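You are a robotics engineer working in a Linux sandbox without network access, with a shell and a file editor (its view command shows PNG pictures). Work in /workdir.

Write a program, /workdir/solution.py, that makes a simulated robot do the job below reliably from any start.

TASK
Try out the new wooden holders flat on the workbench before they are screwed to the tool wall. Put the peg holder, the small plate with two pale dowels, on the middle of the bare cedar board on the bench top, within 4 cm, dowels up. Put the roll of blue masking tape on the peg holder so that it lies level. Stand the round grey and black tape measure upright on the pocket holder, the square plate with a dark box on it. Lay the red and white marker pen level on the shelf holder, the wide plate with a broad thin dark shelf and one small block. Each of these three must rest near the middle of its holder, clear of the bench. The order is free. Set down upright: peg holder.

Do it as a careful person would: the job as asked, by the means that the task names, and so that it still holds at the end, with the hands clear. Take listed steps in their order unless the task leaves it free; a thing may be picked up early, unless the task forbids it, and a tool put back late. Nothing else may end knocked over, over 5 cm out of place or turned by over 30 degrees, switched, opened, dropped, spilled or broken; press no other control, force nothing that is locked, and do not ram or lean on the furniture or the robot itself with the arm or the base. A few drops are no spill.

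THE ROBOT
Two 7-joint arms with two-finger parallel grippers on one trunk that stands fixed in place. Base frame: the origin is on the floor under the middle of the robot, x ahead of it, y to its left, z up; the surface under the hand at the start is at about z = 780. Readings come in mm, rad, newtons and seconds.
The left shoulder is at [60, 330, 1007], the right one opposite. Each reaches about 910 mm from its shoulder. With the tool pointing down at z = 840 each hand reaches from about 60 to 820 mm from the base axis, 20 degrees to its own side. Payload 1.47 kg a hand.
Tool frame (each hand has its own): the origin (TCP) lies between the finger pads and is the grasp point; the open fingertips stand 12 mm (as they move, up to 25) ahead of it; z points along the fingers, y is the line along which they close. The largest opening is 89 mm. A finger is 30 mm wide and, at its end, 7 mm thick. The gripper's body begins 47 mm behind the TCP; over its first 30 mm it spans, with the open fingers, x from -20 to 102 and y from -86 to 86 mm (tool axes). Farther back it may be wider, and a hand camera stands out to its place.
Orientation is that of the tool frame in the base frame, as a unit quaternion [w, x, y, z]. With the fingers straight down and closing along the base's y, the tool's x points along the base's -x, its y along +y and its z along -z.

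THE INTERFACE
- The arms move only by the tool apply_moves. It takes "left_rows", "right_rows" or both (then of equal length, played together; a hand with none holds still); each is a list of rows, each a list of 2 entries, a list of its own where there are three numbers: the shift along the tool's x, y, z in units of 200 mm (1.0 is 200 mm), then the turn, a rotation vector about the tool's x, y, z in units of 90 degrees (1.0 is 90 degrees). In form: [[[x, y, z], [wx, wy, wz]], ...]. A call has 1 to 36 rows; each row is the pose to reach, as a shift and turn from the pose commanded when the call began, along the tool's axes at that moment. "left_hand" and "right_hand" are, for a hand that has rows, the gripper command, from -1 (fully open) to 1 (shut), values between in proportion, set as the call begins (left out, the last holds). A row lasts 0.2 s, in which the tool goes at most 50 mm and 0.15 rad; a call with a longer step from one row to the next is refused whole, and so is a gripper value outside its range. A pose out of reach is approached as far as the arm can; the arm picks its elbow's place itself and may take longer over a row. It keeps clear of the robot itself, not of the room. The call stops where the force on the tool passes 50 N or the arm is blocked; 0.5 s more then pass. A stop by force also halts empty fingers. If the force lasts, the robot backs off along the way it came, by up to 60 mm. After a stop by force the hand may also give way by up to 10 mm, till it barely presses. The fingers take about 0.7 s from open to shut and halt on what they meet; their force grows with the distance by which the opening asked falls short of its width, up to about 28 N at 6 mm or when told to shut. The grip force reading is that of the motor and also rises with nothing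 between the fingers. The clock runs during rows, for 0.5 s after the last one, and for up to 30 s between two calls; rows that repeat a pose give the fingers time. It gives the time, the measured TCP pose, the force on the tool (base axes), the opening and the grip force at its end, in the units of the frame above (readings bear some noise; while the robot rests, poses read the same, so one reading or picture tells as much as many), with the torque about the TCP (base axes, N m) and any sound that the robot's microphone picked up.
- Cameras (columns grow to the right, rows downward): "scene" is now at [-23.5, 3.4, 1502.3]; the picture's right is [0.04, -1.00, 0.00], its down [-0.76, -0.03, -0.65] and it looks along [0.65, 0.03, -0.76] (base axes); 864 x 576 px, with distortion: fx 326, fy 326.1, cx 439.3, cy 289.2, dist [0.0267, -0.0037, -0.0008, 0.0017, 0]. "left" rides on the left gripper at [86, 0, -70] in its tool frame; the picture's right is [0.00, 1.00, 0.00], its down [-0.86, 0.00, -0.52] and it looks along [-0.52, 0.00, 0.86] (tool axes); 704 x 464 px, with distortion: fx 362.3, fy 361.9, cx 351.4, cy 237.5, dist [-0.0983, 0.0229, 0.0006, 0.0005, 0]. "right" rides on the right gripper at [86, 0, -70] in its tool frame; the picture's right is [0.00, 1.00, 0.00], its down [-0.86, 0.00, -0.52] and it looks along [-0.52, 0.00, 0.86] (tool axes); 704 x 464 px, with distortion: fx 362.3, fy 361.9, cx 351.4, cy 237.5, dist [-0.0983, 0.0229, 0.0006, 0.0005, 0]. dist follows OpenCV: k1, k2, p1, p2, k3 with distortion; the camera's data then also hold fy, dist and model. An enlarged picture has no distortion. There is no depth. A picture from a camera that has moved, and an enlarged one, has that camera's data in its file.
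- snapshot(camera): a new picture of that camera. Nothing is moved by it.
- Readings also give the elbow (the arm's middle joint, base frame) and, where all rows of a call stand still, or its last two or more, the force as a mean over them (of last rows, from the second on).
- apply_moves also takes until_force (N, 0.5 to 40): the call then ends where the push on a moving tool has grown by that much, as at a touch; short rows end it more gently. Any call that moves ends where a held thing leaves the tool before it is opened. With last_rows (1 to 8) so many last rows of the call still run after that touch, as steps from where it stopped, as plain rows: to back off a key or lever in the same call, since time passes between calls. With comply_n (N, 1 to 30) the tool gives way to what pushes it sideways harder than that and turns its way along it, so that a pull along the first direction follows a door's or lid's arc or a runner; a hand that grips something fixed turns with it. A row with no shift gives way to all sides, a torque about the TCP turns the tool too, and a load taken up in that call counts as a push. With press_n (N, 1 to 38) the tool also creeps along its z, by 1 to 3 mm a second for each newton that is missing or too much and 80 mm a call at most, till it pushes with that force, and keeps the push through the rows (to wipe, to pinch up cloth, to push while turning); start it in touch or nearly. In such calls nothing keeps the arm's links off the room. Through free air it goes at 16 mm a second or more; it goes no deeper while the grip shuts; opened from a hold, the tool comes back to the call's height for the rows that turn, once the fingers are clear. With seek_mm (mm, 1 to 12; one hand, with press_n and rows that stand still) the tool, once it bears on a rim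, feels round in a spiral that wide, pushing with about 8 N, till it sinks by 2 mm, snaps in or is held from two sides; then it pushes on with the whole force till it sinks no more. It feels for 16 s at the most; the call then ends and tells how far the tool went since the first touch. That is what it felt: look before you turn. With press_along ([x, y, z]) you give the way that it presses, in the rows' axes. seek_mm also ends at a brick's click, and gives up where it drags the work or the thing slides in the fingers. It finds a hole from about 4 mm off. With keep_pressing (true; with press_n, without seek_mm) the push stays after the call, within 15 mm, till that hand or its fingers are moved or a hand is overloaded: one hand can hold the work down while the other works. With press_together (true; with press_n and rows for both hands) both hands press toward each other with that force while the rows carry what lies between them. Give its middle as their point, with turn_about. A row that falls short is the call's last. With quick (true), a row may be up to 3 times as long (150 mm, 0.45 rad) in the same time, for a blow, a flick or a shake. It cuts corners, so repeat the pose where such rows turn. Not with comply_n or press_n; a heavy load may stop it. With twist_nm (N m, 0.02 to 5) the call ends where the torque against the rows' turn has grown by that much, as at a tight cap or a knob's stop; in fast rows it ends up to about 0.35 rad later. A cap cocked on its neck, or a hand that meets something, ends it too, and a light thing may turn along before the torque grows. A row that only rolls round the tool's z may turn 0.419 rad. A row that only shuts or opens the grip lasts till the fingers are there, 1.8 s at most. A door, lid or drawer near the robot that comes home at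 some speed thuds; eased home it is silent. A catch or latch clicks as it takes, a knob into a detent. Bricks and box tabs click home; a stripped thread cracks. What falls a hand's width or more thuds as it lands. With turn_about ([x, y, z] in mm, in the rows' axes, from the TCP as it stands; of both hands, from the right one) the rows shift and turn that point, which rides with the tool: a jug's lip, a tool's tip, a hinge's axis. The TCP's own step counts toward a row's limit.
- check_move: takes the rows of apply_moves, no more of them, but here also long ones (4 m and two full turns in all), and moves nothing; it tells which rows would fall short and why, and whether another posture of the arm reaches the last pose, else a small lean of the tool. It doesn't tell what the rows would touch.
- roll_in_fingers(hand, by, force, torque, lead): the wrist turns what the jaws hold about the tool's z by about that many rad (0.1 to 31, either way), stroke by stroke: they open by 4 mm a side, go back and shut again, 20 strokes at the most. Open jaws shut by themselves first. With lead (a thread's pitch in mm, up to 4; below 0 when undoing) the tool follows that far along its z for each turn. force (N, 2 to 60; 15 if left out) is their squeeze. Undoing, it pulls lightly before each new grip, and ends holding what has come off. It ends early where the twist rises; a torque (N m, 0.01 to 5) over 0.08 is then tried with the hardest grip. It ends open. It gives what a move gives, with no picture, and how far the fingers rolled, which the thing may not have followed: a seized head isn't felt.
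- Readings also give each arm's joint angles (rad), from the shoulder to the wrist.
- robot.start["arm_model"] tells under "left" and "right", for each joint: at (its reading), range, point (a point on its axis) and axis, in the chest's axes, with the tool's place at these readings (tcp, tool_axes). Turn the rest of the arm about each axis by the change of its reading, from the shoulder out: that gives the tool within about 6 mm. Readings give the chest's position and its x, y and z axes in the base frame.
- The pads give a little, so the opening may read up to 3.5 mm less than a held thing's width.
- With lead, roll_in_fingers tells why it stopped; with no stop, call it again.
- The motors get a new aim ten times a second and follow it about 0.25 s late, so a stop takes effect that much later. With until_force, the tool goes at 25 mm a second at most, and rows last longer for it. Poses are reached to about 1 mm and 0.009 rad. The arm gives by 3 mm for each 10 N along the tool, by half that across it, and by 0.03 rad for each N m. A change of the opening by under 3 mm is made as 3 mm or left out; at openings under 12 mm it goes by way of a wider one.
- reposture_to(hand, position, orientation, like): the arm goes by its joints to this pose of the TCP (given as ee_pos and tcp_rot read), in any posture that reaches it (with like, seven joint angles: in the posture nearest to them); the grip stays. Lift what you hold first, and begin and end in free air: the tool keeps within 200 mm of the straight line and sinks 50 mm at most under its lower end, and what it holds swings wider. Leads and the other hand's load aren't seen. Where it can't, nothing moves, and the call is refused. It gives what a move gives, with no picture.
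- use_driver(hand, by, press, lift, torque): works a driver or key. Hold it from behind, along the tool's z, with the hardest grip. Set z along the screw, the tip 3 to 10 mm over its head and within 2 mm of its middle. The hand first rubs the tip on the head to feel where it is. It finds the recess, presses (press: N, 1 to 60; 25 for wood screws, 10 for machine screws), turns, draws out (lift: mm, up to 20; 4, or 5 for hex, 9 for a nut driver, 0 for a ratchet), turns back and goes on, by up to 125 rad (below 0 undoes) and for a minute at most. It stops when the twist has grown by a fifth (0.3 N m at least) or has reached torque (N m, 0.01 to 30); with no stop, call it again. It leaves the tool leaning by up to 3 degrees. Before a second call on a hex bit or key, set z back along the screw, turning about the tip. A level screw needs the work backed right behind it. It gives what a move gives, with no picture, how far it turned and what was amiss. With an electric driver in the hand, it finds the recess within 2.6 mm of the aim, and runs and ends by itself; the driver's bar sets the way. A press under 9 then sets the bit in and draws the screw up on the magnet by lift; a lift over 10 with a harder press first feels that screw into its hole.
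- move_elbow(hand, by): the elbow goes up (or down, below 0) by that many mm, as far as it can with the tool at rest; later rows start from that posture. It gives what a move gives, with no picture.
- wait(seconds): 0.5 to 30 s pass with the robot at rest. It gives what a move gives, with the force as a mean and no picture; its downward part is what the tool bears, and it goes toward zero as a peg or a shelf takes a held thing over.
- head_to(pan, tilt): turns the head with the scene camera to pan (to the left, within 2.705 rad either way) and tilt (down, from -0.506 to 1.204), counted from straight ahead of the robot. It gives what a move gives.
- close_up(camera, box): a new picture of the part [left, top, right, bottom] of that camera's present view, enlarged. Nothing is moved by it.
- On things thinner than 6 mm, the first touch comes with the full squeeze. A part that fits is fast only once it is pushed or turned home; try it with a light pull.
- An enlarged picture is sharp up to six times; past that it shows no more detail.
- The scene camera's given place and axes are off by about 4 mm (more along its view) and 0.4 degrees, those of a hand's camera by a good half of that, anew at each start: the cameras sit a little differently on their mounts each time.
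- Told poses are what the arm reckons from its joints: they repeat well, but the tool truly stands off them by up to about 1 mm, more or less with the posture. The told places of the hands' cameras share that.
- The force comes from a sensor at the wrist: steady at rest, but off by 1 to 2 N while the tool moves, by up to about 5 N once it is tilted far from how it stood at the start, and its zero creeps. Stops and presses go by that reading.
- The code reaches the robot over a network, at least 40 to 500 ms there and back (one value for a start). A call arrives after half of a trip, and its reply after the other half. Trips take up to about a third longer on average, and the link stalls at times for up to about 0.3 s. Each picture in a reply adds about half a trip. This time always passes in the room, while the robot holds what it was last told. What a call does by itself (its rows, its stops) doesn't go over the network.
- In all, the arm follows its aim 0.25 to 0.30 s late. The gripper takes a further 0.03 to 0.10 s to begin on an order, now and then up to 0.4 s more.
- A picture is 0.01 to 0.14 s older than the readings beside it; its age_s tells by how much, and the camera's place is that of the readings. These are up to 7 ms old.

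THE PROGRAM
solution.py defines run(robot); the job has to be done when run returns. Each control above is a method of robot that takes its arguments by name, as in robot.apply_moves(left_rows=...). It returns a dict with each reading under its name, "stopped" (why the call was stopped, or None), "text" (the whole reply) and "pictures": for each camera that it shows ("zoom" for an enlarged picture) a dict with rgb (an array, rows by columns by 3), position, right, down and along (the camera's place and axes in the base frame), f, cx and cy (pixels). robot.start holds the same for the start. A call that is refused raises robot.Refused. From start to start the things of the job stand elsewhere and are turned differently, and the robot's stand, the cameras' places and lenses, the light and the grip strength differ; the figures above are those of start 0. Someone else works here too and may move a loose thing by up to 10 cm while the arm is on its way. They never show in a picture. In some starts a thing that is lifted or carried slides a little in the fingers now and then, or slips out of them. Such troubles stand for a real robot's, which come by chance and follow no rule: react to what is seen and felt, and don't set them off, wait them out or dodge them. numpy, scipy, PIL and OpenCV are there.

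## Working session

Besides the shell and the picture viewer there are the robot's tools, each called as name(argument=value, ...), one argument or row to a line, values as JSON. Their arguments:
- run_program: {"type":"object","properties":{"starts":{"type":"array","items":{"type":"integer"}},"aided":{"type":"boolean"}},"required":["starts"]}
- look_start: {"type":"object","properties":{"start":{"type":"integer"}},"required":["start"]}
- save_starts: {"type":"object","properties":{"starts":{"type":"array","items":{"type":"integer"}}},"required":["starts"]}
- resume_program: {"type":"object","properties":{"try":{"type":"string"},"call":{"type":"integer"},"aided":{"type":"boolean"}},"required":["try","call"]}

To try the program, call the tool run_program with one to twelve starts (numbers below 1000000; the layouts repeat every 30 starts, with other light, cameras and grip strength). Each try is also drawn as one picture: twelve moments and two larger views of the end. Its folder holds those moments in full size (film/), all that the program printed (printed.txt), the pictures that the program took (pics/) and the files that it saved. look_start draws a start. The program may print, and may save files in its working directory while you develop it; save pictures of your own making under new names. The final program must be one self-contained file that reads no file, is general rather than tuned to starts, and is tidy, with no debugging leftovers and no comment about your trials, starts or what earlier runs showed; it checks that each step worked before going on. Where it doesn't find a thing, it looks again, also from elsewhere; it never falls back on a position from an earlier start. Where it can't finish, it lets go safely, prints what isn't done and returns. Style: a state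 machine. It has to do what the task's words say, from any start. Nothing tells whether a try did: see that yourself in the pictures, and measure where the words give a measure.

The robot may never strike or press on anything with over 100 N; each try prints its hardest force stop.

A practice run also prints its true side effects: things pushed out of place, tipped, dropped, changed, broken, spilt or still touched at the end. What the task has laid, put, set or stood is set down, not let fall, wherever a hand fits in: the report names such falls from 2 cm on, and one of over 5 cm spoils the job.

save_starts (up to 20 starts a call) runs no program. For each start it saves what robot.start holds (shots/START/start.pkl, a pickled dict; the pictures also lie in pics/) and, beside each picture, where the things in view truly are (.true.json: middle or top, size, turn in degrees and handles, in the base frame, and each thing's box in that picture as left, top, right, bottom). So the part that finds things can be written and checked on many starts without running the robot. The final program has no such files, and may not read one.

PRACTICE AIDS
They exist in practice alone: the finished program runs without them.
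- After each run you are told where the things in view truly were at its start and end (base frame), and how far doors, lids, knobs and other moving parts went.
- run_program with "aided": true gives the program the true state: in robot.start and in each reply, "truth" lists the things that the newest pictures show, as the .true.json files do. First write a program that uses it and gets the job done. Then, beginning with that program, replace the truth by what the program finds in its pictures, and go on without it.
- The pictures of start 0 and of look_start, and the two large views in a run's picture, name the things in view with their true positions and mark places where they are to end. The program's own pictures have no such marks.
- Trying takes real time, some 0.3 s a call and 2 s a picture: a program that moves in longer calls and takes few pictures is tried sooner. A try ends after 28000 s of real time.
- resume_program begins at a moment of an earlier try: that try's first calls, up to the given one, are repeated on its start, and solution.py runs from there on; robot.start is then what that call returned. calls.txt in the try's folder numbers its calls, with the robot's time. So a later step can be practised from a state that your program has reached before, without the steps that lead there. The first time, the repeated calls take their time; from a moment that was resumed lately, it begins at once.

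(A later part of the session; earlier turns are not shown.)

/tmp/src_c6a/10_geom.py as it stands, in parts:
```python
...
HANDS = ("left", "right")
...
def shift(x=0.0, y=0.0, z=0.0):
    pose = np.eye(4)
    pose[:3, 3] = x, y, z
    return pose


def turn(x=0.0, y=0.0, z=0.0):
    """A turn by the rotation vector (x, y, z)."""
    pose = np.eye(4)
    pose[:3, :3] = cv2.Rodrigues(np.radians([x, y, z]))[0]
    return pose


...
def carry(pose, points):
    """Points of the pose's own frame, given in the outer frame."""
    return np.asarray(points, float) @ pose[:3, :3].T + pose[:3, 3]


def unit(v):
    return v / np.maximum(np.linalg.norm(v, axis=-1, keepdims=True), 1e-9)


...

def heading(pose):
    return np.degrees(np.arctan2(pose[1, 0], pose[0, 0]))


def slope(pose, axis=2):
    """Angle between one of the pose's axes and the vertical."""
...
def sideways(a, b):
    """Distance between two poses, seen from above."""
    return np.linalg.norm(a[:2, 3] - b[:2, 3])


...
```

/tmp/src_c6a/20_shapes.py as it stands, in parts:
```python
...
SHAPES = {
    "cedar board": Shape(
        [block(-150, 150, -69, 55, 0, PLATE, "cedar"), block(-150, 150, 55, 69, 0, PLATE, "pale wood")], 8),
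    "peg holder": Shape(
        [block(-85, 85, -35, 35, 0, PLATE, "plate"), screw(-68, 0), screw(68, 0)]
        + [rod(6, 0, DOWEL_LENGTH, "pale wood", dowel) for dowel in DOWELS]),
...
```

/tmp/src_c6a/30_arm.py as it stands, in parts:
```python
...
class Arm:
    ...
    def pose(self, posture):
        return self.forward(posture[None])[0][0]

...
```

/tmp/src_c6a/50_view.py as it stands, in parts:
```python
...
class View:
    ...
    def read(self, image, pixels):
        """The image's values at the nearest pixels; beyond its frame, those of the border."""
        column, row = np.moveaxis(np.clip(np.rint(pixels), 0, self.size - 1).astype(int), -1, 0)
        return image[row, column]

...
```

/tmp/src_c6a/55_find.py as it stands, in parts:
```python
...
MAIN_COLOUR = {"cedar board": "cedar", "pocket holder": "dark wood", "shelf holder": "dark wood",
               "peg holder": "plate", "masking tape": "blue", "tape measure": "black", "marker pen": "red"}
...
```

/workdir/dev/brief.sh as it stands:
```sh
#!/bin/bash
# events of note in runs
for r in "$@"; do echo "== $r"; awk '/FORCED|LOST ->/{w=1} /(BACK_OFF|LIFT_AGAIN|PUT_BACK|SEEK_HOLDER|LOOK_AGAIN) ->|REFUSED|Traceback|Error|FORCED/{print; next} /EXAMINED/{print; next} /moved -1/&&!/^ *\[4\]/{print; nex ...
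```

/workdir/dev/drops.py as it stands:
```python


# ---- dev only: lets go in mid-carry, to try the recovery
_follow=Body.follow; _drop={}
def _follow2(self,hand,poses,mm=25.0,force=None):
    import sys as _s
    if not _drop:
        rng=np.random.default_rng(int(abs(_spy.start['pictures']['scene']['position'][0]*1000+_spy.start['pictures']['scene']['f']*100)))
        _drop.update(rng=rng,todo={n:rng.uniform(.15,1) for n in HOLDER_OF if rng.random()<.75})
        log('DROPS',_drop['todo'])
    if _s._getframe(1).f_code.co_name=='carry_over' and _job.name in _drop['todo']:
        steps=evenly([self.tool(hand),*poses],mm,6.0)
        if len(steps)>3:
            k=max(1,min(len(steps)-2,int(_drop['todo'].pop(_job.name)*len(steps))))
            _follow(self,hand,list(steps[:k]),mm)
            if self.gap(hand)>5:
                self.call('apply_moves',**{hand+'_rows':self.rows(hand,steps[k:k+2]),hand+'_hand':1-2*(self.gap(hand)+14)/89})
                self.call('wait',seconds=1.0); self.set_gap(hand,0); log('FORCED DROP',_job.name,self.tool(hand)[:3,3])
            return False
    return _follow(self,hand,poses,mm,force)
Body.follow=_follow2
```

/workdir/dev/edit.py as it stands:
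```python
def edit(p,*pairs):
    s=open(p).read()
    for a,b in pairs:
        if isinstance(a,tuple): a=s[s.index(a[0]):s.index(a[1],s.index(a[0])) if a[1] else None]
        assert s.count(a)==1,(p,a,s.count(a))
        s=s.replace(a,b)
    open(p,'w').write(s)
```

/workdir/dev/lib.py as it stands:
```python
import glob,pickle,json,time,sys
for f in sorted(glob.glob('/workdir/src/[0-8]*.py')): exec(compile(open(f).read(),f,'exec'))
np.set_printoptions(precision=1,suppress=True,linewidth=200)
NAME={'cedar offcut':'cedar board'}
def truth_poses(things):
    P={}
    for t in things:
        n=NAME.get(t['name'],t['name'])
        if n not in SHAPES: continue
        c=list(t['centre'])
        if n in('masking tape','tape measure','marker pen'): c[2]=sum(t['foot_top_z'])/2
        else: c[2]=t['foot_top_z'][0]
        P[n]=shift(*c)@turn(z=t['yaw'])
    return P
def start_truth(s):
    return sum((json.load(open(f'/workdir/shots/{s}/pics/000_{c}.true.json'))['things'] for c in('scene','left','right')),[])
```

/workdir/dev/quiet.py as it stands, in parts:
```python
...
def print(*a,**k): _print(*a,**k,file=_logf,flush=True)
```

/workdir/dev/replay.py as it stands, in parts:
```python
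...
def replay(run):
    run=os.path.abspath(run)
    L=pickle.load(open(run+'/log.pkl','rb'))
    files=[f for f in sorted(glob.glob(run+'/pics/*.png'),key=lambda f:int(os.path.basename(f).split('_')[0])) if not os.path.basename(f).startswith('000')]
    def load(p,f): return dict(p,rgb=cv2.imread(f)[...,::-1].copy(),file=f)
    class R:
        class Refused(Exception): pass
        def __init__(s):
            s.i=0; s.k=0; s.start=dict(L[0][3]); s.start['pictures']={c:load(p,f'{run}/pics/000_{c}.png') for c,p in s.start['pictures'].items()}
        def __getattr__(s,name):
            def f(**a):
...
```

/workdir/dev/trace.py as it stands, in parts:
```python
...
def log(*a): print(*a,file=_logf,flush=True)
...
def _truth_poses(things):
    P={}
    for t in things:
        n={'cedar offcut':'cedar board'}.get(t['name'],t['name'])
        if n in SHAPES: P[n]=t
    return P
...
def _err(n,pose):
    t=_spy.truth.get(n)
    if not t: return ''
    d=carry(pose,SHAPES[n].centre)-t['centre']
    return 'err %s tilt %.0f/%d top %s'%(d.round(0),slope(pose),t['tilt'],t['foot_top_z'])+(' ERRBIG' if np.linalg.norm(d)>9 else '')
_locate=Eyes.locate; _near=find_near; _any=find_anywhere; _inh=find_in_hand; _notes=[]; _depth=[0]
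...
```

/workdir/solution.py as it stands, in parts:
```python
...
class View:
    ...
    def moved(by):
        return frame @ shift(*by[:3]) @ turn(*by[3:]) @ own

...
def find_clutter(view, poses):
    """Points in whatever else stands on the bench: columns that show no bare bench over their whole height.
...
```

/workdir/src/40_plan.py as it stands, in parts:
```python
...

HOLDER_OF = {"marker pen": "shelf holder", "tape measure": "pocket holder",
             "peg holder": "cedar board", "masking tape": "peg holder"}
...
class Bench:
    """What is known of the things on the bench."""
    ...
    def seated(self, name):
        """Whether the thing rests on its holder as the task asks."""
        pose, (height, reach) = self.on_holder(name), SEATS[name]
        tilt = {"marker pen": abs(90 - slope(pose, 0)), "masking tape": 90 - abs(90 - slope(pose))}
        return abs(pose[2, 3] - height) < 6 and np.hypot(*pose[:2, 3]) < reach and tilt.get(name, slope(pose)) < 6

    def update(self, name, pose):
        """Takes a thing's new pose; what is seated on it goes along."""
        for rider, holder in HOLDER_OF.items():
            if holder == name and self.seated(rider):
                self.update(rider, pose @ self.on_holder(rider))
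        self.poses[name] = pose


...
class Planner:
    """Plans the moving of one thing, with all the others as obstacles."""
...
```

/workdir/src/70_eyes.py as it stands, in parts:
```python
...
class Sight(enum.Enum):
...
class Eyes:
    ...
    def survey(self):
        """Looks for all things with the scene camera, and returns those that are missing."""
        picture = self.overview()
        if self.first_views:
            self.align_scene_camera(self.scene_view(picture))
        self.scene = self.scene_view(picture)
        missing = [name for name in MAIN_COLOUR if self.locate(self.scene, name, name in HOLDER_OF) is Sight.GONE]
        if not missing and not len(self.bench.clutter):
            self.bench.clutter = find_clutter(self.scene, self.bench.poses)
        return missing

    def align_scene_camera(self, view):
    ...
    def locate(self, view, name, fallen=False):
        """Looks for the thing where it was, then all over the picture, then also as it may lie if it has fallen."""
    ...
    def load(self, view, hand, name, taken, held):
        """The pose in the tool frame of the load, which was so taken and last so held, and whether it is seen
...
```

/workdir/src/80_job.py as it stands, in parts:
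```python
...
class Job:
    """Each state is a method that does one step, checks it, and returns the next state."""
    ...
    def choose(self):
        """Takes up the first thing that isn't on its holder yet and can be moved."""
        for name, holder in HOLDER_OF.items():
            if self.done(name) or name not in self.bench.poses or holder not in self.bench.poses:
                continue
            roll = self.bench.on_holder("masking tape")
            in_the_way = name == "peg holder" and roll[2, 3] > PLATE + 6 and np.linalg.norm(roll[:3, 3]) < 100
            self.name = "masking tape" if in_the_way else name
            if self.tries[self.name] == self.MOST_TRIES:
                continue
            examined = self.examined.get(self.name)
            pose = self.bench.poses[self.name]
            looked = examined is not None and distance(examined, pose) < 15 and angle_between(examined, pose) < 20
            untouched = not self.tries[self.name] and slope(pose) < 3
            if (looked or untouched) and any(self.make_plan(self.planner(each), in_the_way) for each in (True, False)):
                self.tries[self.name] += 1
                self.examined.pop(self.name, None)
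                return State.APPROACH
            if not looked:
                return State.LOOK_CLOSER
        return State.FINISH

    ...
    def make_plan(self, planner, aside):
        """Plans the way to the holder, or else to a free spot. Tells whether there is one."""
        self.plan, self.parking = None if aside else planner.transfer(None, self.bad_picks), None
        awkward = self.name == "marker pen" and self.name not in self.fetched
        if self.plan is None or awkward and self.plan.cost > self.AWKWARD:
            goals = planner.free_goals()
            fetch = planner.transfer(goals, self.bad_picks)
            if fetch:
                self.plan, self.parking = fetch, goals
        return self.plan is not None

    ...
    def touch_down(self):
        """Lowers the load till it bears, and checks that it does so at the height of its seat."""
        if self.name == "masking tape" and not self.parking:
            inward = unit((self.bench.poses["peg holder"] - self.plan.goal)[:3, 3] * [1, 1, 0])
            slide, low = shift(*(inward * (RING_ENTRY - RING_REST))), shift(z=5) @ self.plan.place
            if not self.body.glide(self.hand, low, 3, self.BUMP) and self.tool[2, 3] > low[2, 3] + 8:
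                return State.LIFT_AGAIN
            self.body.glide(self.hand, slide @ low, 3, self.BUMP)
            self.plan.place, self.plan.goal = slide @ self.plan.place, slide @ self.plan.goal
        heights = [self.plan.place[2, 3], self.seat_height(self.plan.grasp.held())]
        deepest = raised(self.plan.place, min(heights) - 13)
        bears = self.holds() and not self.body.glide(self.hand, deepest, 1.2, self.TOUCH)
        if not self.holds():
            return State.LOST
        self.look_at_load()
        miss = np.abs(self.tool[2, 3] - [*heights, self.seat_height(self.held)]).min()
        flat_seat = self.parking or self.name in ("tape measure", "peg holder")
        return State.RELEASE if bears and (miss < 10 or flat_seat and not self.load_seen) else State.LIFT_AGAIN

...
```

```bash
cd /workdir && dev/brief.sh runs/018_* | cut -c1-150; cat > dev/score.py <<'E'
"""score.py RUN...: the true end state of aided runs, relative to the holders"""
import sys,pickle,numpy as np
H={"marker pen":"shelf holder","tape measure":"pocket holder","peg holder":"cedar offcut","masking tape":"peg holder"}
for r in sys.argv[1:]:
    T={}
    for l in pickle.load(open(r+'/log.pkl','rb')): T.update({t['name']:t for t in l[3].get('truth',[])})
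    print(r[5:].ljust(14),' | '.join('%s %2.0f mm foot %.0f tilt %d'%(n[:6],np.hypot(*np.subtract(T[n]['centre'],T[h]['centre'])[:2]),T[n]['foot_top_z'][0],T[n]['tilt']) for n,h in H.items()))
E
python3 dev/score.py runs/018_*
```

```text
== runs/018_start42
[32] marker pen EXAMINED 0.71/0 0.71/0 0.70/0 0.27/3 moved 3 [584.  31. 805.] err [ 2. -0. -0.] tilt 0/0 top [796.0, 814.0]
[74] held 0.67 change [-0.5  0.3  0.7] 1deg err [1. 1. 9.] tilt 1/0 top [866.0, 933.0] ERRBIG
== runs/018_start43
[32] marker pen EXAMINED 0.71/0 0.71/0 0.35/46 0.71/0 moved 1 [615. 227. 789.] err [ 1. -2. -0.] tilt 0/0 top [780.0, 798.0]
== runs/018_start44
[41] t=100 CARRY -> LOST tcp [ 405. -166.  920.]
[44] tape measure SEEN far 0.42 fallen 0.74 moved -1 [ 400. -120.  798.] err [0. 0. 2.] tilt 90/90 top [780.0, 812.0]
[47] tape measure EXAMINED 0.72/90 0.45/13 0.72/90 0.39/91 0.45/136 0.40/149 0.37/169 moved 2 [ 402. -120.  798.] err [3. 0. 2.] tilt 90/90 top [780.0
[75] tape measure EXAMINED 0.63/0 0.63/0 0.35/79 0.47/90 0.47/90 0.51/90 0.42/140 moved 5 [ 429. -269.  889.] err [1. 0. 1.] tilt 0/1 top [856.0, 923.
== runs/018_start45
[32] marker pen EXAMINED 0.74/0 0.74/0 0.74/0 0.74/0 moved 2 [554. 178. 789.] err [ 1.  3. -0.] tilt 0/0 top [780.0, 798.0]
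[70] t=157 PUT_BACK -> RELEASE tcp [ 336. -184.  858.]
[80] tape measure EXAMINED 0.55/0 0.55/0 0.35/94 0.44/101 0.34/127 0.34/137 0.33/160 moved 7 [ 330. -187.  814.] err [-6.  1.  1.] tilt 0/1 top [780.0
[135] t=291 BACK_OFF -> SURVEY tcp [460. -72. 918.]
[141] masking tape EXAMINED 0.82/0 0.82/0 0.11/53 0.12/55 0.09/90 moved 5 [450.  -9. 792.] err [-3.  1.  0.] tilt 0/0 top [780.0, 805.0]
[149] masking tape GONE near 0.28 v0.85 far 0.28 moved 0 [450.  -8. 792.] err [-3.  2.  0.] tilt 0/0 top [780.0, 805.0]
== runs/018_start46
== runs/018_start47
[16] t=55 CARRY -> LOST tcp [526. 235. 882.]
[19] marker pen SEEN far 0.76 moved -1 [548. 271. 789.] err [ 2. -2.  1.] tilt 0/54 top [774.0, 802.0]
[22] marker pen EXAMINED 0.70/0 0.70/0 0.22/26 0.70/0 moved 2 [547. 274. 789.] err [1. 1. 1.] tilt 0/54 top [774.0, 802.0]
[59] t=143 CARRY -> LOST tcp [ 392. -270.  921.]
[62] tape measure SEEN far 0.63 moved -1 [ 389. -214.  813.] err [ 1. -1.  1.] tilt 0/1 top [780.0, 847.0]
[65] tape measure EXAMINED 0.54/0 0.54/0 0.38/103 0.49/95 0.44/90 0.39/156 0.38/156 moved 2 [ 387. -213.  814.] err [-1. -0.  1.] tilt 0/1 top [780.0,
[78] t=216 PUT_BACK -> RELEASE tcp [ 386. -216.  851.]
[88] tape measure EXAMINED 0.55/0 0.54/0 0.38/107 0.45/90 0.45/90 0.39/158 0.36/151 moved 2 [ 387. -214.  814.] err [-1. -0.  1.] tilt 0/1 top [780.0,
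[143] t=376 BACK_OFF -> SURVEY tcp [261.  24. 920.]
[149] masking tape EXAMINED 0.81/0 0.81/0 0.80/0 0.10/86 0.16/82 moved 2 [343. -82. 792.] err [0. 1. 0.] tilt 0/0 top [780.0, 805.0]
== runs/018_start48
== runs/018_start49
== runs/018_start60
== runs/018_start61
[11] t=46 BACK_OFF -> SURVEY tcp [711.  80. 914.]
[17] marker pen EXAMINED 0.80/0 0.80/0 0.28/22 0.80/0 moved 0 [663.  39. 789.] err [ 1. -0.  1.] tilt 0/36 top [775.0, 802.0]
[45] marker pen EXAMINED 0.65/0 0.65/0 0.32/19 0.66/0 moved 2 [558.  46. 805.] err [0. 0. 1.] tilt 0/36 top [791.0, 818.0]
== runs/018_start62
== runs/018_start63
[87] t=161 GRIP -> LOST tcp [335.  74. 859.]
[90] masking tape SEEN far 0.86 moved -1 [370. 102. 792.] err [-0.  0.  0.] tilt 0/0 top [780.0, 805.0]
[93] masking tape EXAMINED 0.82/0 0.81/0 0.08/0 0.13/81 0.16/95 moved 1 [370. 103. 792.] err [0. 1. 0.] tilt 0/0 top [780.0, 805.0]
018_start42    marker 24 mm foot 796 tilt 0 | tape m 13 mm foot 856 tilt 1 | peg ho  2 mm foot 796 tilt 0 | maskin 32 mm foot 812 tilt 0
018_start43    marker 20 mm foot 796 tilt 0 | tape m 14 mm foot 856 tilt 1 | peg ho  0 mm foot 796 tilt 0 | maskin 31 mm foot 812 tilt 0
018_start44    marker 17 mm foot 796 tilt 0 | tape m 16 mm foot 856 tilt 1 | peg ho  1 mm foot 796 tilt 0 | maskin 32 mm foot 812 tilt 0
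018_start45    marker 18 mm foot 796 tilt 0 | tape m 14 mm foot 856 tilt 1 | peg ho  1 mm foot 796 tilt 0 | maskin 33 mm foot 812 tilt 0
018_start46    marker 20 mm foot 796 tilt 0 | tape m 13 mm foot 856 tilt 1 | peg ho  1 mm foot 796 tilt 0 | maskin 32 mm foot 812 tilt 0
018_start47    marker 22 mm foot 790 tilt 54 | tape m 14 mm foot 856 tilt 1 | peg ho  1 mm foot 796 tilt 0 | maskin 32 mm foot 812 tilt 0
018_start48    marker 22 mm foot 796 tilt 0 | tape m 15 mm foot 856 tilt 1 | peg ho  1 mm foot 796 tilt 0 | maskin 32 mm foot 812 tilt 0
018_start49    marker 22 mm foot 796 tilt 0 | tape m 14 mm foot 856 tilt 1 | peg ho  1 mm foot 796 tilt 0 | maskin 33 mm foot 812 tilt 0
018_start60    marker 23 mm foot 796 tilt 0 | tape m 13 mm foot 856 tilt 1 | peg ho  1 mm foot 796 tilt 0 | maskin 33 mm foot 812 tilt 0
018_start61    marker 21 mm foot 790 tilt 36 | tape m 14 mm foot 856 tilt 1 | peg ho  1 mm foot 796 tilt 0 | maskin 32 mm foot 812 tilt 0
018_start62    marker 22 mm foot 796 tilt 0 | tape m 15 mm foot 856 tilt 1 | peg ho  1 mm foot 796 tilt 0 | maskin 33 mm foot 812 tilt 0
018_start63    marker 19 mm foot 796 tilt 0 | tape m 14 mm foot 856 tilt 1 | peg ho  1 mm foot 796 tilt 0 | maskin 32 mm foot 812 tilt 0
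```

```bash
cd /workdir && cat dev/tplan.py | head -50; python3 - <<'E'
exec(open('/workdir/dev/lib.py').read())
for s in range(20):
    T=start_truth(s if s<20 else s); P=truth_poses(T); o={t['name']:t['centre'][:2] for t in T if t['name'] in('pencil','large c-clamp','pine block','clamp holder')}
    print(s,' '.join('%s(%d,%d)'%(n[:4],*P[n][:2,3]) for n in MAIN_COLOUR if n in P),o)
E
```

```text
exec(open('/workdir/dev/lib.py').read())
print({n:(len(s.points),len(s.edges)) for n,s in SHAPES.items()})
G={'marker pen':marker_grasps(True),'tape measure':tape_measure_grasps(),'peg holder':peg_holder_grasps(),'masking tape':masking_tape_grasps()}
GA=marker_grasps(False)
for s in range(20):
    d=pickle.load(open(f'/workdir/shots/{s}/start.pkl','rb'))
    arms={h:Arm(d['arm_model'][h],np.array(d['chest position'])) for h in HANDS}
    b=Bench();b.poses=truth_poses(start_truth(s))
    def show(n,p,t):
        if p is None: print(s,n,'NONE',round(time.time()-t,1));return
        goal=p.place@p.grasp.held();rel=inverse(b.poses[HOLDER_OF[n]])@goal
        print(s,n,p.hand,'cost %.1f lean %.0f/%.0f skew %d spin %d h %.0f spare %.0f'%(p.cost,180-slope(p.pick),180-slope(p.place),p.grasp.skew,p.spin,p.height,arms[p.hand].spare_reach(p.pick)),rel[:3,3],goal[:3,3],round(time.time()-t,1))
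        b.poses[n]=goal
    for n in HOLDER_OF:
        t=time.time();pl=Planner(arms,b,n);p=pl.transfer(G[n])
        if p is None and n=='marker pen':
            p=pl.transfer(GA,pl.free_spots());show(n,p,t)
            b.poses[n]=shift(*b.poses[n][:3,3])@turn(z=heading(b.poses[n]))
            t=time.time();p=Planner(arms,b,n).transfer(G[n])
        show(n,p,t)
0 ceda(590,76) pock(372,-225) shel(698,368) peg (405,325) mask(368,114) tape(375,-55) mark(757,-29) {}
1 ceda(564,-2) pock(419,-319) shel(496,356) peg (372,210) mask(389,19) tape(416,-146) mark(724,-12) {'clamp holder': [707.0, 525.0]}
2 ceda(570,46) pock(490,-348) shel(464,440) peg (353,206) mask(355,50) tape(383,-130) mark(699,242) {}
3 ceda(559,20) pock(488,-275) shel(668,323) peg (453,248) mask(373,100) tape(339,-42) mark(742,71) {'clamp holder': [723.0, 575.0]}
4 ceda(650,286) pock(377,-217) shel(497,497) peg (339,251) mask(418,66) tape(436,-84) mark(863,-30) {}
5 ceda(625,99) pock(486,-274) shel(690,425) peg (420,325) mask(439,164) tape(413,16) mark(815,340) {}
6 ceda(651,34) pock(561,-458) shel(565,245) peg (397,137) mask(404,-75) tape(469,-195) mark(719,198) {}
7 ceda(645,-15) pock(512,-346) shel(549,442) peg (424,204) mask(468,2) tape(404,-123) mark(828,-27) {'pencil': [500.0, -530.0]}
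8 ceda(607,-101) pock(381,-352) shel(490,312) peg (370,102) mask(365,-29) tape(400,-156) mark(689,101) {}
9 ceda(597,-33) pock(478,-290) shel(625,304) peg (425,235) mask(409,50) tape(438,-119) mark(800,244) {}
10 ceda(565,-50) pock(376,-324) shel(587,304) peg (325,204) mask(385,35) tape(338,-112) mark(766,-41) {}
11 ceda(534,-82) pock(450,-376) shel(484,313) peg (329,183) mask(332,-29) tape(373,-198) mark(653,156) {}
12 ceda(579,-20) pock(342,-305) shel(685,285) peg (421,242) mask(440,57) tape(417,-114) mark(770,-168) {}
13 ceda(640,-25) pock(459,-287) shel(526,384) peg (440,172) mask(422,20) tape(465,-147) mark(822,-71) {}
14 ceda(635,48) pock(415,-250) shel(481,384) peg (373,261) mask(363,63) tape(386,-67) mark(822,145) {}
15 ceda(617,-70) pock(415,-437) shel(527,381) peg (379,106) mask(399,-54) tape(338,-187) mark(766,-168) {}
16 ceda(556,30) pock(409,-318) shel(414,475) peg (366,250) mask(401,76) tape(389,-88) mark(750,171) {}
17 ceda(497,-60) pock(417,-344) shel(325,401) peg (310,200) mask(322,6) tape(353,-145) mark(681,227) {}
18 ceda(540,28) pock(441,-279) shel(591,344) peg (339,282) mask(377,68) tape(290,-108) mark(730,218) {}
19 ceda(590,-15) pock(402,-294) shel(525,423) peg (355,184) mask(433,8) tape(350,-156) mark(762,-70) {}
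```

```bash
cd /workdir && cat > dev/synth.py <<'E'
"""synth.py SEED COUNT: the planning chain on shuffled layouts"""
exec(open('/workdir/dev/lib.py').read())
rng=np.random.default_rng(int(sys.argv[1])); out=[]
d=pickle.load(open('/workdir/shots/0/start.pkl','rb'))
arms={h:Arm(d['arm_model'][h],np.array(d['chest position'])) for h in HANDS}
L=[truth_poses(start_truth(s)) for s in range(20)]
def layout():
    base=L[rng.integers(20)]; P={}
    for n in MAIN_COLOUR:
        for k in range(300):
            src=base if k<60 and n not in('marker pen','shelf holder') else L[rng.integers(20)]
            yaw=heading(src[n])+rng.uniform(-12,12) if n=='cedar board' else rng.uniform(0,360)
            p=shift(*(src[n][:3,3]+[*rng.uniform(-35,35,2),0]))@turn(z=yaw)
            pts=carry(p,SHAPES[n].points)[:,:2]
            if all(cKDTree(carry(q,SHAPES[m].points)[:,:2]).query(pts)[0].min()>22 and sideways(p,q)>70 for m,q in P.items()): P[n]=p; break
        else: return layout()
    return P
for i in range(int(sys.argv[2])):
    P=layout(); J=Job.__new__(Job); J.bench=Bench(P); J.bad_picks=[]; J.fetched=set(); s=''; t=time.time(); tries=dict.fromkeys(HOLDER_OF,0)
    for step in range(12):
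        for n in HOLDER_OF:
            if J.bench.seated(n) or tries[n]>3: continue
            J.name=n
            if J.make_plan(Planner(arms,J.bench,n),False):
                p=J.plan; tries[n]+=1; s+=' %s%s:%.0f'%(n[:4],'*' if J.parking else '',p.cost); J.fetched.discard(n)
                if J.parking: J.fetched.add(n)
                goal=p.goal
                if n=='masking tape' and not J.parking: goal=shift(*(unit((J.bench.poses['peg holder']-goal)[:3,3]*[1,1,0])*10))@goal
                J.bench.poses[n]=goal; break
        else: break
    bad=[n for n in HOLDER_OF if not J.bench.seated(n)]
    print(sys.argv[1],i,s,'FAIL %s'%[(n,P[n][:2,3].round(),round(heading(P[n])),P[HOLDER_OF[n]][:2,3].round(),round(heading(P[HOLDER_OF[n]]))) for n in bad] if bad else '',flush=True)
    if bad: out.append(P); pickle.dump(out,open('/tmp/synth%s.pkl'%sys.argv[1],'wb'))
E
for k in 1 2; do OMP_NUM_THREADS=1 timeout 560 python3 dev/synth.py $k 120 > /tmp/s$k.txt 2>&1 & done; wait; wc -l /tmp/s1.txt /tmp/s2.txt; grep -h -E "FAIL|Error" /tmp/s1.txt /tmp/s2.txt | cut -c1-200; cat /tmp/s1.txt /tmp/s2.txt | grep -v FAIL | grep -E ":(1[2-9]|[2-9][0-9])" | head -40
```

```text
 102 /tmp/s1.txt
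 105 /tmp/s2.txt
 207 total
1 22  mark*:14 mark:3 tape:1 peg :1 mask:2 
2 22  mark*:12 mark:4 tape:1 peg :1 mask:2 
2 54  mark*:12 mark:4 tape:0 peg :1 mask:2 
```

```bash
cd /workdir && cat > /tmp/e.py <<'E'
exec(open('/workdir/dev/edit.py').read())
edit('/workdir/src/70_eyes.py',
('''        missing = [name for name in MAIN_COLOUR if self.locate(self.scene, name, name in HOLDER_OF) is Sight.GONE]
        if not missing and not len(self.bench.clutter):
            self.bench.clutter = find_clutter(self.scene, self.bench.poses)
        return missing
''','''        return [name for name in MAIN_COLOUR if self.locate(self.scene, name, name in HOLDER_OF) is Sight.GONE]

    def note_clutter(self):
        """Maps what else stands on the bench, as soon as all the things of the job are known."""
        if len(self.bench.poses) == len(SHAPES) and not len(self.bench.clutter):
            self.bench.clutter = find_clutter(self.scene, self.bench.poses)
'''))
edit('/workdir/src/80_job.py',
('''        """Takes up the first thing that isn't on its holder yet and can be moved."""
''','''        """Takes up the first thing that isn't on its holder yet and can be moved."""
        self.eyes.note_clutter()
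'''))
E
python3 /tmp/e.py && ./build.sh && awk 'length>120{print FILENAME": "FNR": "length}' solution.py; python3 - <<'E'
import re,ast
src=open('/workdir/solution.py').read(); t=ast.parse(src)
names=set()
for n in ast.walk(t):
    if isinstance(n,(ast.FunctionDef,ast.ClassDef)): names.add(n.name)
    if isinstance(n,ast.Name) and isinstance(n.ctx,ast.Store): names.add(n.id)
    if isinstance(n,ast.Attribute) and isinstance(n.ctx,ast.Store): names.add(n.attr)
    if isinstance(n,ast.arg): names.add(n.arg)
print([n for n in sorted(names) if len(re.findall(r'\b'+n+r'\b',src))<2])
print([l for l in src.split('\n') if re.search(r'\b(start \d|trial|debug|TODO|earlier run|truth|open\()',l)])
E
python3 -m pyflakes solution.py; python3 -m pycodestyle --max-line-length=120 solution.py | head
```

```text
1856 solution.py
['heading']
[]
python3.13: No module named pyflakes
python3.13: No module named pycodestyle
```

```bash
cd /workdir && cat > /tmp/e.py <<'E'
exec(open('/workdir/dev/edit.py').read())
edit('/workdir/src/10_geom.py',
('''def heading(pose):
    return np.degrees(np.arctan2(pose[1, 0], pose[0, 0]))


''',''))
E
python3 /tmp/e.py && echo "def heading(pose): return np.degrees(np.arctan2(pose[1, 0], pose[0, 0]))" >> dev/lib.py && grep -c heading dev/trace.py dev/drops.py; ./build.sh trace drops
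```

```text
dev/trace.py:0
dev/drops.py:0
1959 solution.py
```

run_program(
  starts=[64,66,67,69,70,71,73,76],
  aided=true,
)

```text
start 64: the program ran to its end; ended at 514 s after 216 calls; force stops 0; side effects: none; picture: runs/019_start64/film.png
truly, at the start (base frame, mm): peg holder middle [339.0, 251.0, 826.0], turned 84.0 degrees; cedar offcut middle [650.0, 286.0, 788.0], turned 175.0 degrees; masking tape middle [418.0, 66.0, 792.0], turned -1.0 degrees; tape measure middle [436.0, -84.0, 813.0], turned -26.0 degrees; pocket holder middle [377.0, -217.0, 818.0], turned -100.0 degrees; marker pen middle [863.0, -30.0, 789.0], turned -89.0 degrees; shelf holder middle [497.0, 497.0, 823.0], turned 40.0 degrees; wood screw middle [509.0, 483.0, 809.0], turned 77.0 degrees; wood screw middle [454.0, 547.0, 809.0], turned 40.0 degrees; wood screw middle [346.0, 319.0, 809.0], turned 121.0 degrees; wood screw middle [679.0, 565.0, 809.0], turned -47.0 degrees; wood screw middle [332.0, 183.0, 809.0], turned 84.0 degrees; clamp holder middle [750.0, 555.0, 825.0], turned -84.0 degrees; wood screw middle [767.0, 569.0, 809.0], turned -84.0 degrees; clamp screw middle [653.0, -217.0, 793.0], turned to -0.0 degrees (shut 0.0, open 360.0)
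truly, at the end (base frame, mm): peg holder middle [650.0, 285.0, 842.0], turned -5.0 degrees; cedar offcut middle [650.0, 286.0, 788.0], turned 175.0 degrees; masking tape middle [618.0, 287.0, 824.0], turned 17.0 degrees; tape measure middle [362.0, -218.0, 889.0], turned 79.0 degrees; pocket holder middle [377.0, -217.0, 818.0], turned -100.0 degrees; marker pen middle [509.0, 512.0, 805.0], turned -139.0 degrees; shelf holder middle [497.0, 497.0, 823.0], turned 40.0 degrees; wood screw middle [454.0, 547.0, 809.0], turned 40.0 degrees; pencil middle [450.0, -530.0, 784.0], turned -90.0 degrees; wood screw middle [509.0, 483.0, 809.0], turned 77.0 degrees
truly, parts that move: clamp screw turns from 0 (shut) to 360 (open) degrees: -0 at the start, -0 to -0 on the way, -0 at the end; clamp pad slides from -18 (shut) to 120 (open) mm: -0 at the start, -0 to -0 on the way, -0 at the end; left bench drawer slides from 0 (shut) to 360 (open) mm: 0 at the start, 0 to 0 on the way, 0 at the end; right bench drawer slides from 0 (shut) to 360 (open) mm: 0 at the start, 0 to 0 on the way, 0 at the end

start 66: the program ran to its end; ended at 455 s after 198 calls; force stops 0; side effects: none; picture: runs/019_start66/film.png
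truly, at the start (base frame, mm): peg holder middle [397.0, 137.0, 826.0], turned -102.0 degrees; cedar offcut middle [651.0, 34.0, 788.0], turned -175.0 degrees; masking tape middle [404.0, -75.0, 792.0], turned -6.0 degrees; tape measure middle [469.0, -195.0, 813.0], turned 50.0 degrees; pocket holder middle [561.0, -458.0, 818.0], turned 80.0 degrees; marker pen middle [719.0, 198.0, 789.0], turned -92.0 degrees; shelf holder middle [565.0, 245.0, 823.0], turned 178.0 degrees; wood screw middle [411.0, 204.0, 809.0], turned -102.0 degrees; wood screw middle [383.0, 70.0, 809.0], turned -65.0 degrees; wood screw middle [562.0, 179.0, 809.0], turned 178.0 degrees; wood screw middle [566.0, 263.0, 809.0], turned -145.0 degrees
truly, at the end (base frame, mm): peg holder middle [653.0, 34.0, 842.0], turned -175.0 degrees; cedar offcut middle [651.0, 34.0, 788.0], turned -175.0 degrees; masking tape middle [686.0, 38.0, 824.0], turned -78.0 degrees; tape measure middle [576.0, -468.0, 889.0], turned 82.0 degrees; pocket holder middle [562.0, -466.0, 818.0], turned 83.0 degrees; marker pen middle [585.0, 244.0, 805.0], turned 177.0 degrees; shelf holder middle [565.0, 245.0, 823.0], turned 178.0 degrees; pencil middle [451.0, -580.0, 784.0], turned -90.0 degrees
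truly, parts that move: left bench drawer slides from 0 (shut) to 360 (open) mm: 0 at the start, 0 to 0 on the way, 0 at the end; clamp screw turns from 0 (shut) to 360 (open) degrees: -0 at the start, -0 to -0 on the way, -0 at the end; right bench drawer slides from 0 (shut) to 360 (open) mm: 0 at the start, 0 to 0 on the way, 0 at the end; clamp pad slides from -18 (shut) to 120 (open) mm: -0 at the start, -0 to -0 on the way, -0 at the end; direction switch slides from 5 (shut) to -5 (open) mm: 5 at the start, 5 to 5 on the way, 5 at the end; driver bit turns from 0 (shut) to 360 (open) degrees: 0 at the start, 0 to 0 on the way, 0 at the end; driver trigger slides from 0 (shut) to 8 (open) mm: -0 at the start, -0 to -0 on the way, -0 at the end; left release button of pack 1 slides from 0 (shut) to 2 (open) mm: -0 at the start, -0 to -0 on the way, -0 at the end

start 67: the program ran to its end; ended at 586 s after 206 calls; force stops 0; side effects: none; picture: runs/019_start67/film.png
truly, at the start (base frame, mm): peg holder middle [424.0, 204.0, 826.0], turned -97.0 degrees; cedar offcut middle [645.0, -15.0, 788.0], turned -95.0 degrees; masking tape middle [468.0, 2.0, 792.0], turned -99.0 degrees; tape measure middle [404.0, -123.0, 813.0], turned 4.0 degrees; pocket holder middle [512.0, -346.0, 818.0], turned -102.0 degrees; marker pen middle [828.0, -27.0, 789.0], turned -96.0 degrees; shelf holder middle [549.0, 442.0, 823.0], turned 100.0 degrees; wood screw middle [433.0, 271.0, 809.0], turned -97.0 degrees; wood screw middle [416.0, 136.0, 809.0], turned -60.0 degrees; wood screw middle [484.0, 431.0, 809.0], turned 100.0 degrees; wood screw middle [567.0, 445.0, 809.0], turned 137.0 degrees; clamp screw middle [703.0, -269.0, 793.0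], turned to -0.0 degrees (shut 0.0, open 360.0); right bench drawer middle [575.0, -253.0, 645.0], slid to 0.0 (shut 0.0, open 360.0); pencil middle [500.0, -530.0, 784.0], turned -90.0 degrees
truly, at the end (base frame, mm): peg holder middle [646.0, -15.0, 842.0], turned -75.0 degrees; cedar offcut middle [645.0, -15.0, 788.0], turned -95.0 degrees; masking tape middle [638.0, 17.0, 824.0], turned -32.0 degrees; tape measure middle [499.0, -342.0, 889.0], turned 78.0 degrees; pocket holder middle [512.0, -346.0, 818.0], turned -102.0 degrees; marker pen middle [549.0, 425.0, 804.0], turned -80.0 degrees; shelf holder middle [549.0, 442.0, 823.0], turned 100.0 degrees; wood screw middle [484.0, 431.0, 809.0], turned 100.0 degrees; pencil middle [500.0, -530.0, 784.0], turned -90.0 degrees
truly, parts that move: clamp screw turns from 0 (shut) to 360 (open) degrees: -0 at the start, -0 to -0 on the way, -0 at the end; right bench drawer slides from 0 (shut) to 360 (open) mm: 0 at the start, 0 to 0 on the way, 0 at the end; clamp pad slides from -18 (shut) to 120 (open) mm: -0 at the start, -0 to -0 on the way, -0 at the end; direction switch slides from 5 (shut) to -5 (open) mm: 5 at the start, 5 to 5 on the way, 5 at the end; left bench drawer slides from 0 (shut) to 360 (open) mm: 0 at the start, 0 to 0 on the way, 0 at the end; driver bit turns from 0 (shut) to 360 (open) degrees: 0 at the start, 0 to 0 on the way, 0 at the end

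start 69: the program ran to its end; ended at 582 s after 248 calls; force stops 0; side effects: tape measure was dropped, not set down; tape measure was let fall 9 cm into its place; picture: runs/019_start69/film.png
truly, at the start (base frame, mm): peg holder middle [425.0, 235.0, 826.0], turned -70.0 degrees; cedar offcut middle [597.0, -33.0, 788.0], turned 102.0 degrees; masking tape middle [409.0, 50.0, 792.0], turned -90.0 degrees; tape measure middle [438.0, -119.0, 813.0], turned -1.0 degrees; pocket holder middle [478.0, -290.0, 818.0], turned -5.0 degrees; marker pen middle [800.0, 244.0, 789.0], turned -78.0 degrees; shelf holder middle [625.0, 304.0, 823.0], turned 113.0 degrees; wood screw middle [402.0, 299.0, 809.0], turned -70.0 degrees; wood screw middle [448.0, 171.0, 809.0], turned -33.0 degrees; wood screw middle [564.0, 278.0, 809.0], turned 113.0 degrees; clamp screw middle [662.0, -247.0, 793.0], turned to -0.0 degrees (shut 0.0, open 360.0)
truly, at the end (base frame, mm): peg holder middle [596.0, -33.0, 842.0], turned -78.0 degrees; cedar offcut middle [597.0, -33.0, 788.0], turned 102.0 degrees; masking tape middle [591.0, -2.0, 824.0], turned -80.0 degrees; tape measure middle [476.0, -303.0, 889.0], turned -5.0 degrees; pocket holder middle [478.0, -290.0, 818.0], turned -5.0 degrees; marker pen middle [614.0, 323.0, 806.0], turned -67.0 degrees; shelf holder middle [625.0, 304.0, 823.0], turned 113.0 degrees; pencil middle [500.0, -530.0, 784.0], turned -90.0 degrees
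truly, parts that move: clamp screw turns from 0 (shut) to 360 (open) degrees: -0 at the start, -0 to -0 on the way, -0 at the end; left bench drawer slides from 0 (shut) to 360 (open) mm: 0 at the start, 0 to 0 on the way, 0 at the end; right bench drawer slides from 0 (shut) to 360 (open) mm: 0 at the start, 0 to 0 on the way, 0 at the end; clamp pad slides from -18 (shut) to 120 (open) mm: -0 at the start, -0 to -0 on the way, -0 at the end; direction switch slides from 5 (shut) to -5 (open) mm: 5 at the start, 5 to 5 on the way, 5 at the end; driver bit turns from 0 (shut) to 360 (open) degrees: 0 at the start, 0 to 0 on the way, 0 at the end

start 70: the program ran to its end; ended at 338 s after 164 calls; force stops 0; side effects: none; picture: runs/019_start70/film.png
truly, at the start (base frame, mm): peg holder middle [325.0, 204.0, 826.0], turned 116.0 degrees; cedar offcut middle [565.0, -50.0, 788.0], turned -84.0 degrees; masking tape middle [385.0, 35.0, 792.0], turned -174.0 degrees; tape measure middle [338.0, -112.0, 813.0], turned 11.0 degrees; pocket holder middle [376.0, -324.0, 818.0], turned -28.0 degrees; marker pen middle [766.0, -41.0, 789.0], turned -16.0 degrees; shelf holder middle [587.0, 304.0, 823.0], turned 126.0 degrees; wood screw middle [354.0, 143.0, 809.0], turned 116.0 degrees; wood screw middle [296.0, 265.0, 809.0], turned 153.0 degrees; wood screw middle [534.0, 265.0, 809.0], turned 126.0 degrees; wood screw middle [602.0, 315.0, 809.0], turned 163.0 degrees
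truly, at the end (base frame, mm): peg holder middle [572.0, -51.0, 842.0], turned 93.0 degrees; cedar offcut middle [565.0, -50.0, 788.0], turned -84.0 degrees; masking tape middle [572.0, -84.0, 824.0], turned -124.0 degrees; tape measure middle [370.0, -338.0, 889.0], turned -28.0 degrees; pocket holder middle [376.0, -324.0, 818.0], turned -28.0 degrees; marker pen middle [571.0, 320.0, 805.0], turned -53.0 degrees; shelf holder middle [587.0, 304.0, 823.0], turned 126.0 degrees; pencil middle [401.0, -580.0, 784.0], turned -90.0 degrees
truly, parts that move: left bench drawer slides from 0 (shut) to 360 (open) mm: 0 at the start, 0 to 0 on the way, 0 at the end; clamp screw turns from 0 (shut) to 360 (open) degrees: -0 at the start, -0 to -0 on the way, -0 at the end; right bench drawer slides from 0 (shut) to 360 (open) mm: 0 at the start, 0 to 0 on the way, 0 at the end; clamp pad slides from -18 (shut) to 120 (open) mm: -0 at the start, -0 to -0 on the way, -0 at the end

start 71: the program ran to its end; ended at 508 s after 214 calls; force stops 0; side effects: none; picture: runs/019_start71/film.png
truly, at the start (base frame, mm): peg holder middle [329.0, 183.0, 826.0], turned -96.0 degrees; cedar offcut middle [534.0, -82.0, 788.0], turned 93.0 degrees; masking tape middle [332.0, -29.0, 792.0], turned -63.0 degrees; tape measure middle [373.0, -198.0, 813.0], turned -144.0 degrees; pocket holder middle [450.0, -376.0, 818.0], turned -114.0 degrees; marker pen middle [653.0, 156.0, 789.0], turned -64.0 degrees; shelf holder middle [484.0, 313.0, 823.0], turned -81.0 degrees; wood screw middle [322.0, 115.0, 809.0], turned -59.0 degrees; wood screw middle [336.0, 251.0, 809.0], turned -96.0 degrees; wood screw middle [466.0, 310.0, 809.0], turned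 -44.0 degrees; clamp screw middle [575.0, -296.0, 793.0], turned to 0.0 degrees (shut 0.0, open 360.0)
truly, at the end (base frame, mm): peg holder middle [545.0, -82.0, 842.0], turned -89.0 degrees; cedar offcut middle [534.0, -82.0, 788.0], turned 93.0 degrees; masking tape middle [546.0, -50.0, 824.0], turned 0.0 degrees; tape measure middle [436.0, -370.0, 889.0], turned -113.0 degrees; pocket holder middle [450.0, -376.0, 818.0], turned -114.0 degrees; marker pen middle [489.0, 291.0, 806.0], turned -81.0 degrees; shelf holder middle [484.0, 313.0, 823.0], turned -81.0 degrees; pencil middle [400.0, -580.0, 784.0], turned -90.0 degrees; wood screw middle [466.0, 310.0, 809.0], turned -44.0 degrees; wood screw middle [601.0, 485.0, 809.0], turned -47.0 degrees
truly, parts that move: clamp screw turns from 0 (shut) to 360 (open) degrees: 0 at the start, 0 to 0 on the way, 0 at the end; left bench drawer slides from 0 (shut) to 360 (open) mm: 0 at the start, 0 to 0 on the way, 0 at the end; right bench drawer slides from 0 (shut) to 360 (open) mm: 0 at the start, 0 to 0 on the way, 0 at the end; clamp pad slides from -18 (shut) to 120 (open) mm: 0 at the start, 0 to 0 on the way, 0 at the end; direction switch slides from 5 (shut) to -5 (open) mm: 5 at the start, 5 to 5 on the way, 5 at the end; driver bit turns from 0 (shut) to 360 (open) degrees: 0 at the start, 0 to 0 on the way, 0 at the end; driver trigger slides from 0 (shut) to 8 (open) mm: -0 at the start, -0 to -0 on the way, -0 at the end

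start 73: the program ran to its end; ended at 591 s after 228 calls; force stops 0; side effects: none; picture: runs/019_start73/film.png
truly, at the start (base frame, mm): peg holder middle [440.0, 172.0, 826.0], turned -146.0 degrees; cedar offcut middle [640.0, -25.0, 788.0], turned -90.0 degrees; masking tape middle [422.0, 20.0, 792.0], turned 2.0 degrees; tape measure middle [465.0, -147.0, 813.0], turned -122.0 degrees; pocket holder middle [459.0, -287.0, 818.0], turned -93.0 degrees; marker pen middle [822.0, -71.0, 789.0], turned -149.0 degrees; shelf holder middle [526.0, 384.0, 823.0], turned 109.0 degrees; wood screw middle [384.0, 134.0, 809.0], turned -109.0 degrees; wood screw middle [496.0, 210.0, 809.0], turned -146.0 degrees; wood screw middle [463.0, 363.0, 809.0], turned 109.0 degrees; wood screw middle [543.0, 390.0, 809.0], turned 146.0 degrees
truly, at the end (base frame, mm): peg holder middle [641.0, -25.0, 842.0], turned -89.0 degrees; cedar offcut middle [640.0, -25.0, 788.0], turned -90.0 degrees; masking tape middle [642.0, 8.0, 824.0], turned 15.0 degrees; tape measure middle [444.0, -287.0, 889.0], turned 88.0 degrees; pocket holder middle [458.0, -290.0, 818.0], turned -93.0 degrees; marker pen middle [532.0, 364.0, 804.0], turned -71.0 degrees; shelf holder middle [526.0, 384.0, 823.0], turned 109.0 degrees; wood screw middle [463.0, 363.0, 809.0], turned 109.0 degrees; pencil middle [501.0, -530.0, 784.0], turned -90.0 degrees
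truly, parts that move: clamp screw turns from 0 (shut) to 360 (open) degrees: -0 at the start, -0 to -0 on the way, -0 at the end; clamp pad slides from -18 (shut) to 120 (open) mm: -0 at the start, -0 to -0 on the way, -0 at the end; left bench drawer slides from 0 (shut) to 360 (open) mm: 0 at the start, 0 to 0 on the way, 0 at the end; right bench drawer slides from 0 (shut) to 360 (open) mm: 0 at the start, 0 to 0 on the way, 0 at the end; direction switch slides from 5 (shut) to -5 (open) mm: 5 at the start, 5 to 5 on the way, 5 at the end; driver trigger slides from 0 (shut) to 8 (open) mm: -0 at the start, -0 to -0 on the way, -0 at the end

start 76: the program ran to its end; ended at 525 s after 223 calls; force stops 0; side effects: none; picture: runs/019_start76/film.png
truly, at the start (base frame, mm): peg holder middle [366.0, 250.0, 826.0], turned -90.0 degrees; cedar offcut middle [556.0, 30.0, 788.0], turned -90.0 degrees; masking tape middle [401.0, 76.0, 792.0], turned -69.0 degrees; tape measure middle [389.0, -88.0, 813.0], turned -176.0 degrees; pocket holder middle [409.0, -318.0, 818.0], turned -99.0 degrees; marker pen middle [750.0, 171.0, 789.0], turned -78.0 degrees; shelf holder middle [414.0, 475.0, 823.0], turned -174.0 degrees; wood screw middle [366.0, 182.0, 809.0], turned -53.0 degrees; wood screw middle [366.0, 318.0, 809.0], turned -90.0 degrees; wood screw middle [421.0, 409.0, 809.0], turned -174.0 degrees; wood screw middle [412.0, 493.0, 809.0], turned -137.0 degrees; clamp screw middle [619.0, -247.0, 793.0], turned to -0.0 degrees (shut 0.0, open 360.0)
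truly, at the end (base frame, mm): peg holder middle [557.0, 29.0, 842.0], turned -90.0 degrees; cedar offcut middle [556.0, 30.0, 788.0], turned -90.0 degrees; masking tape middle [558.0, 62.0, 824.0], turned -31.0 degrees; tape measure middle [395.0, -317.0, 889.0], turned -98.0 degrees; pocket holder middle [409.0, -318.0, 818.0], turned -99.0 degrees; marker pen middle [392.0, 469.0, 805.0], turned 6.0 degrees; shelf holder middle [414.0, 475.0, 823.0], turned -174.0 degrees; wood screw middle [412.0, 493.0, 809.0], turned -137.0 degrees; wood screw middle [421.0, 409.0, 809.0], turned -174.0 degrees; pencil middle [450.0, -530.0, 784.0], turned -90.0 degrees
truly, parts that move: clamp screw turns from 0 (shut) to 360 (open) degrees: -0 at the start, -0 to -0 on the way, -0 at the end; left bench drawer slides from 0 (shut) to 360 (open) mm: 0 at the start, 0 to 0 on the way, 0 at the end; right bench drawer slides from 0 (shut) to 360 (open) mm: 0 at the start, 0 to 0 on the way, 0 at the end; clamp pad slides from -18 (shut) to 120 (open) mm: -0 at the start, -0 to -0 on the way, -0 at the end; direction switch slides from 5 (shut) to -5 (open) mm: 5 at the start, 5 to 5 on the way, 5 at the end
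```

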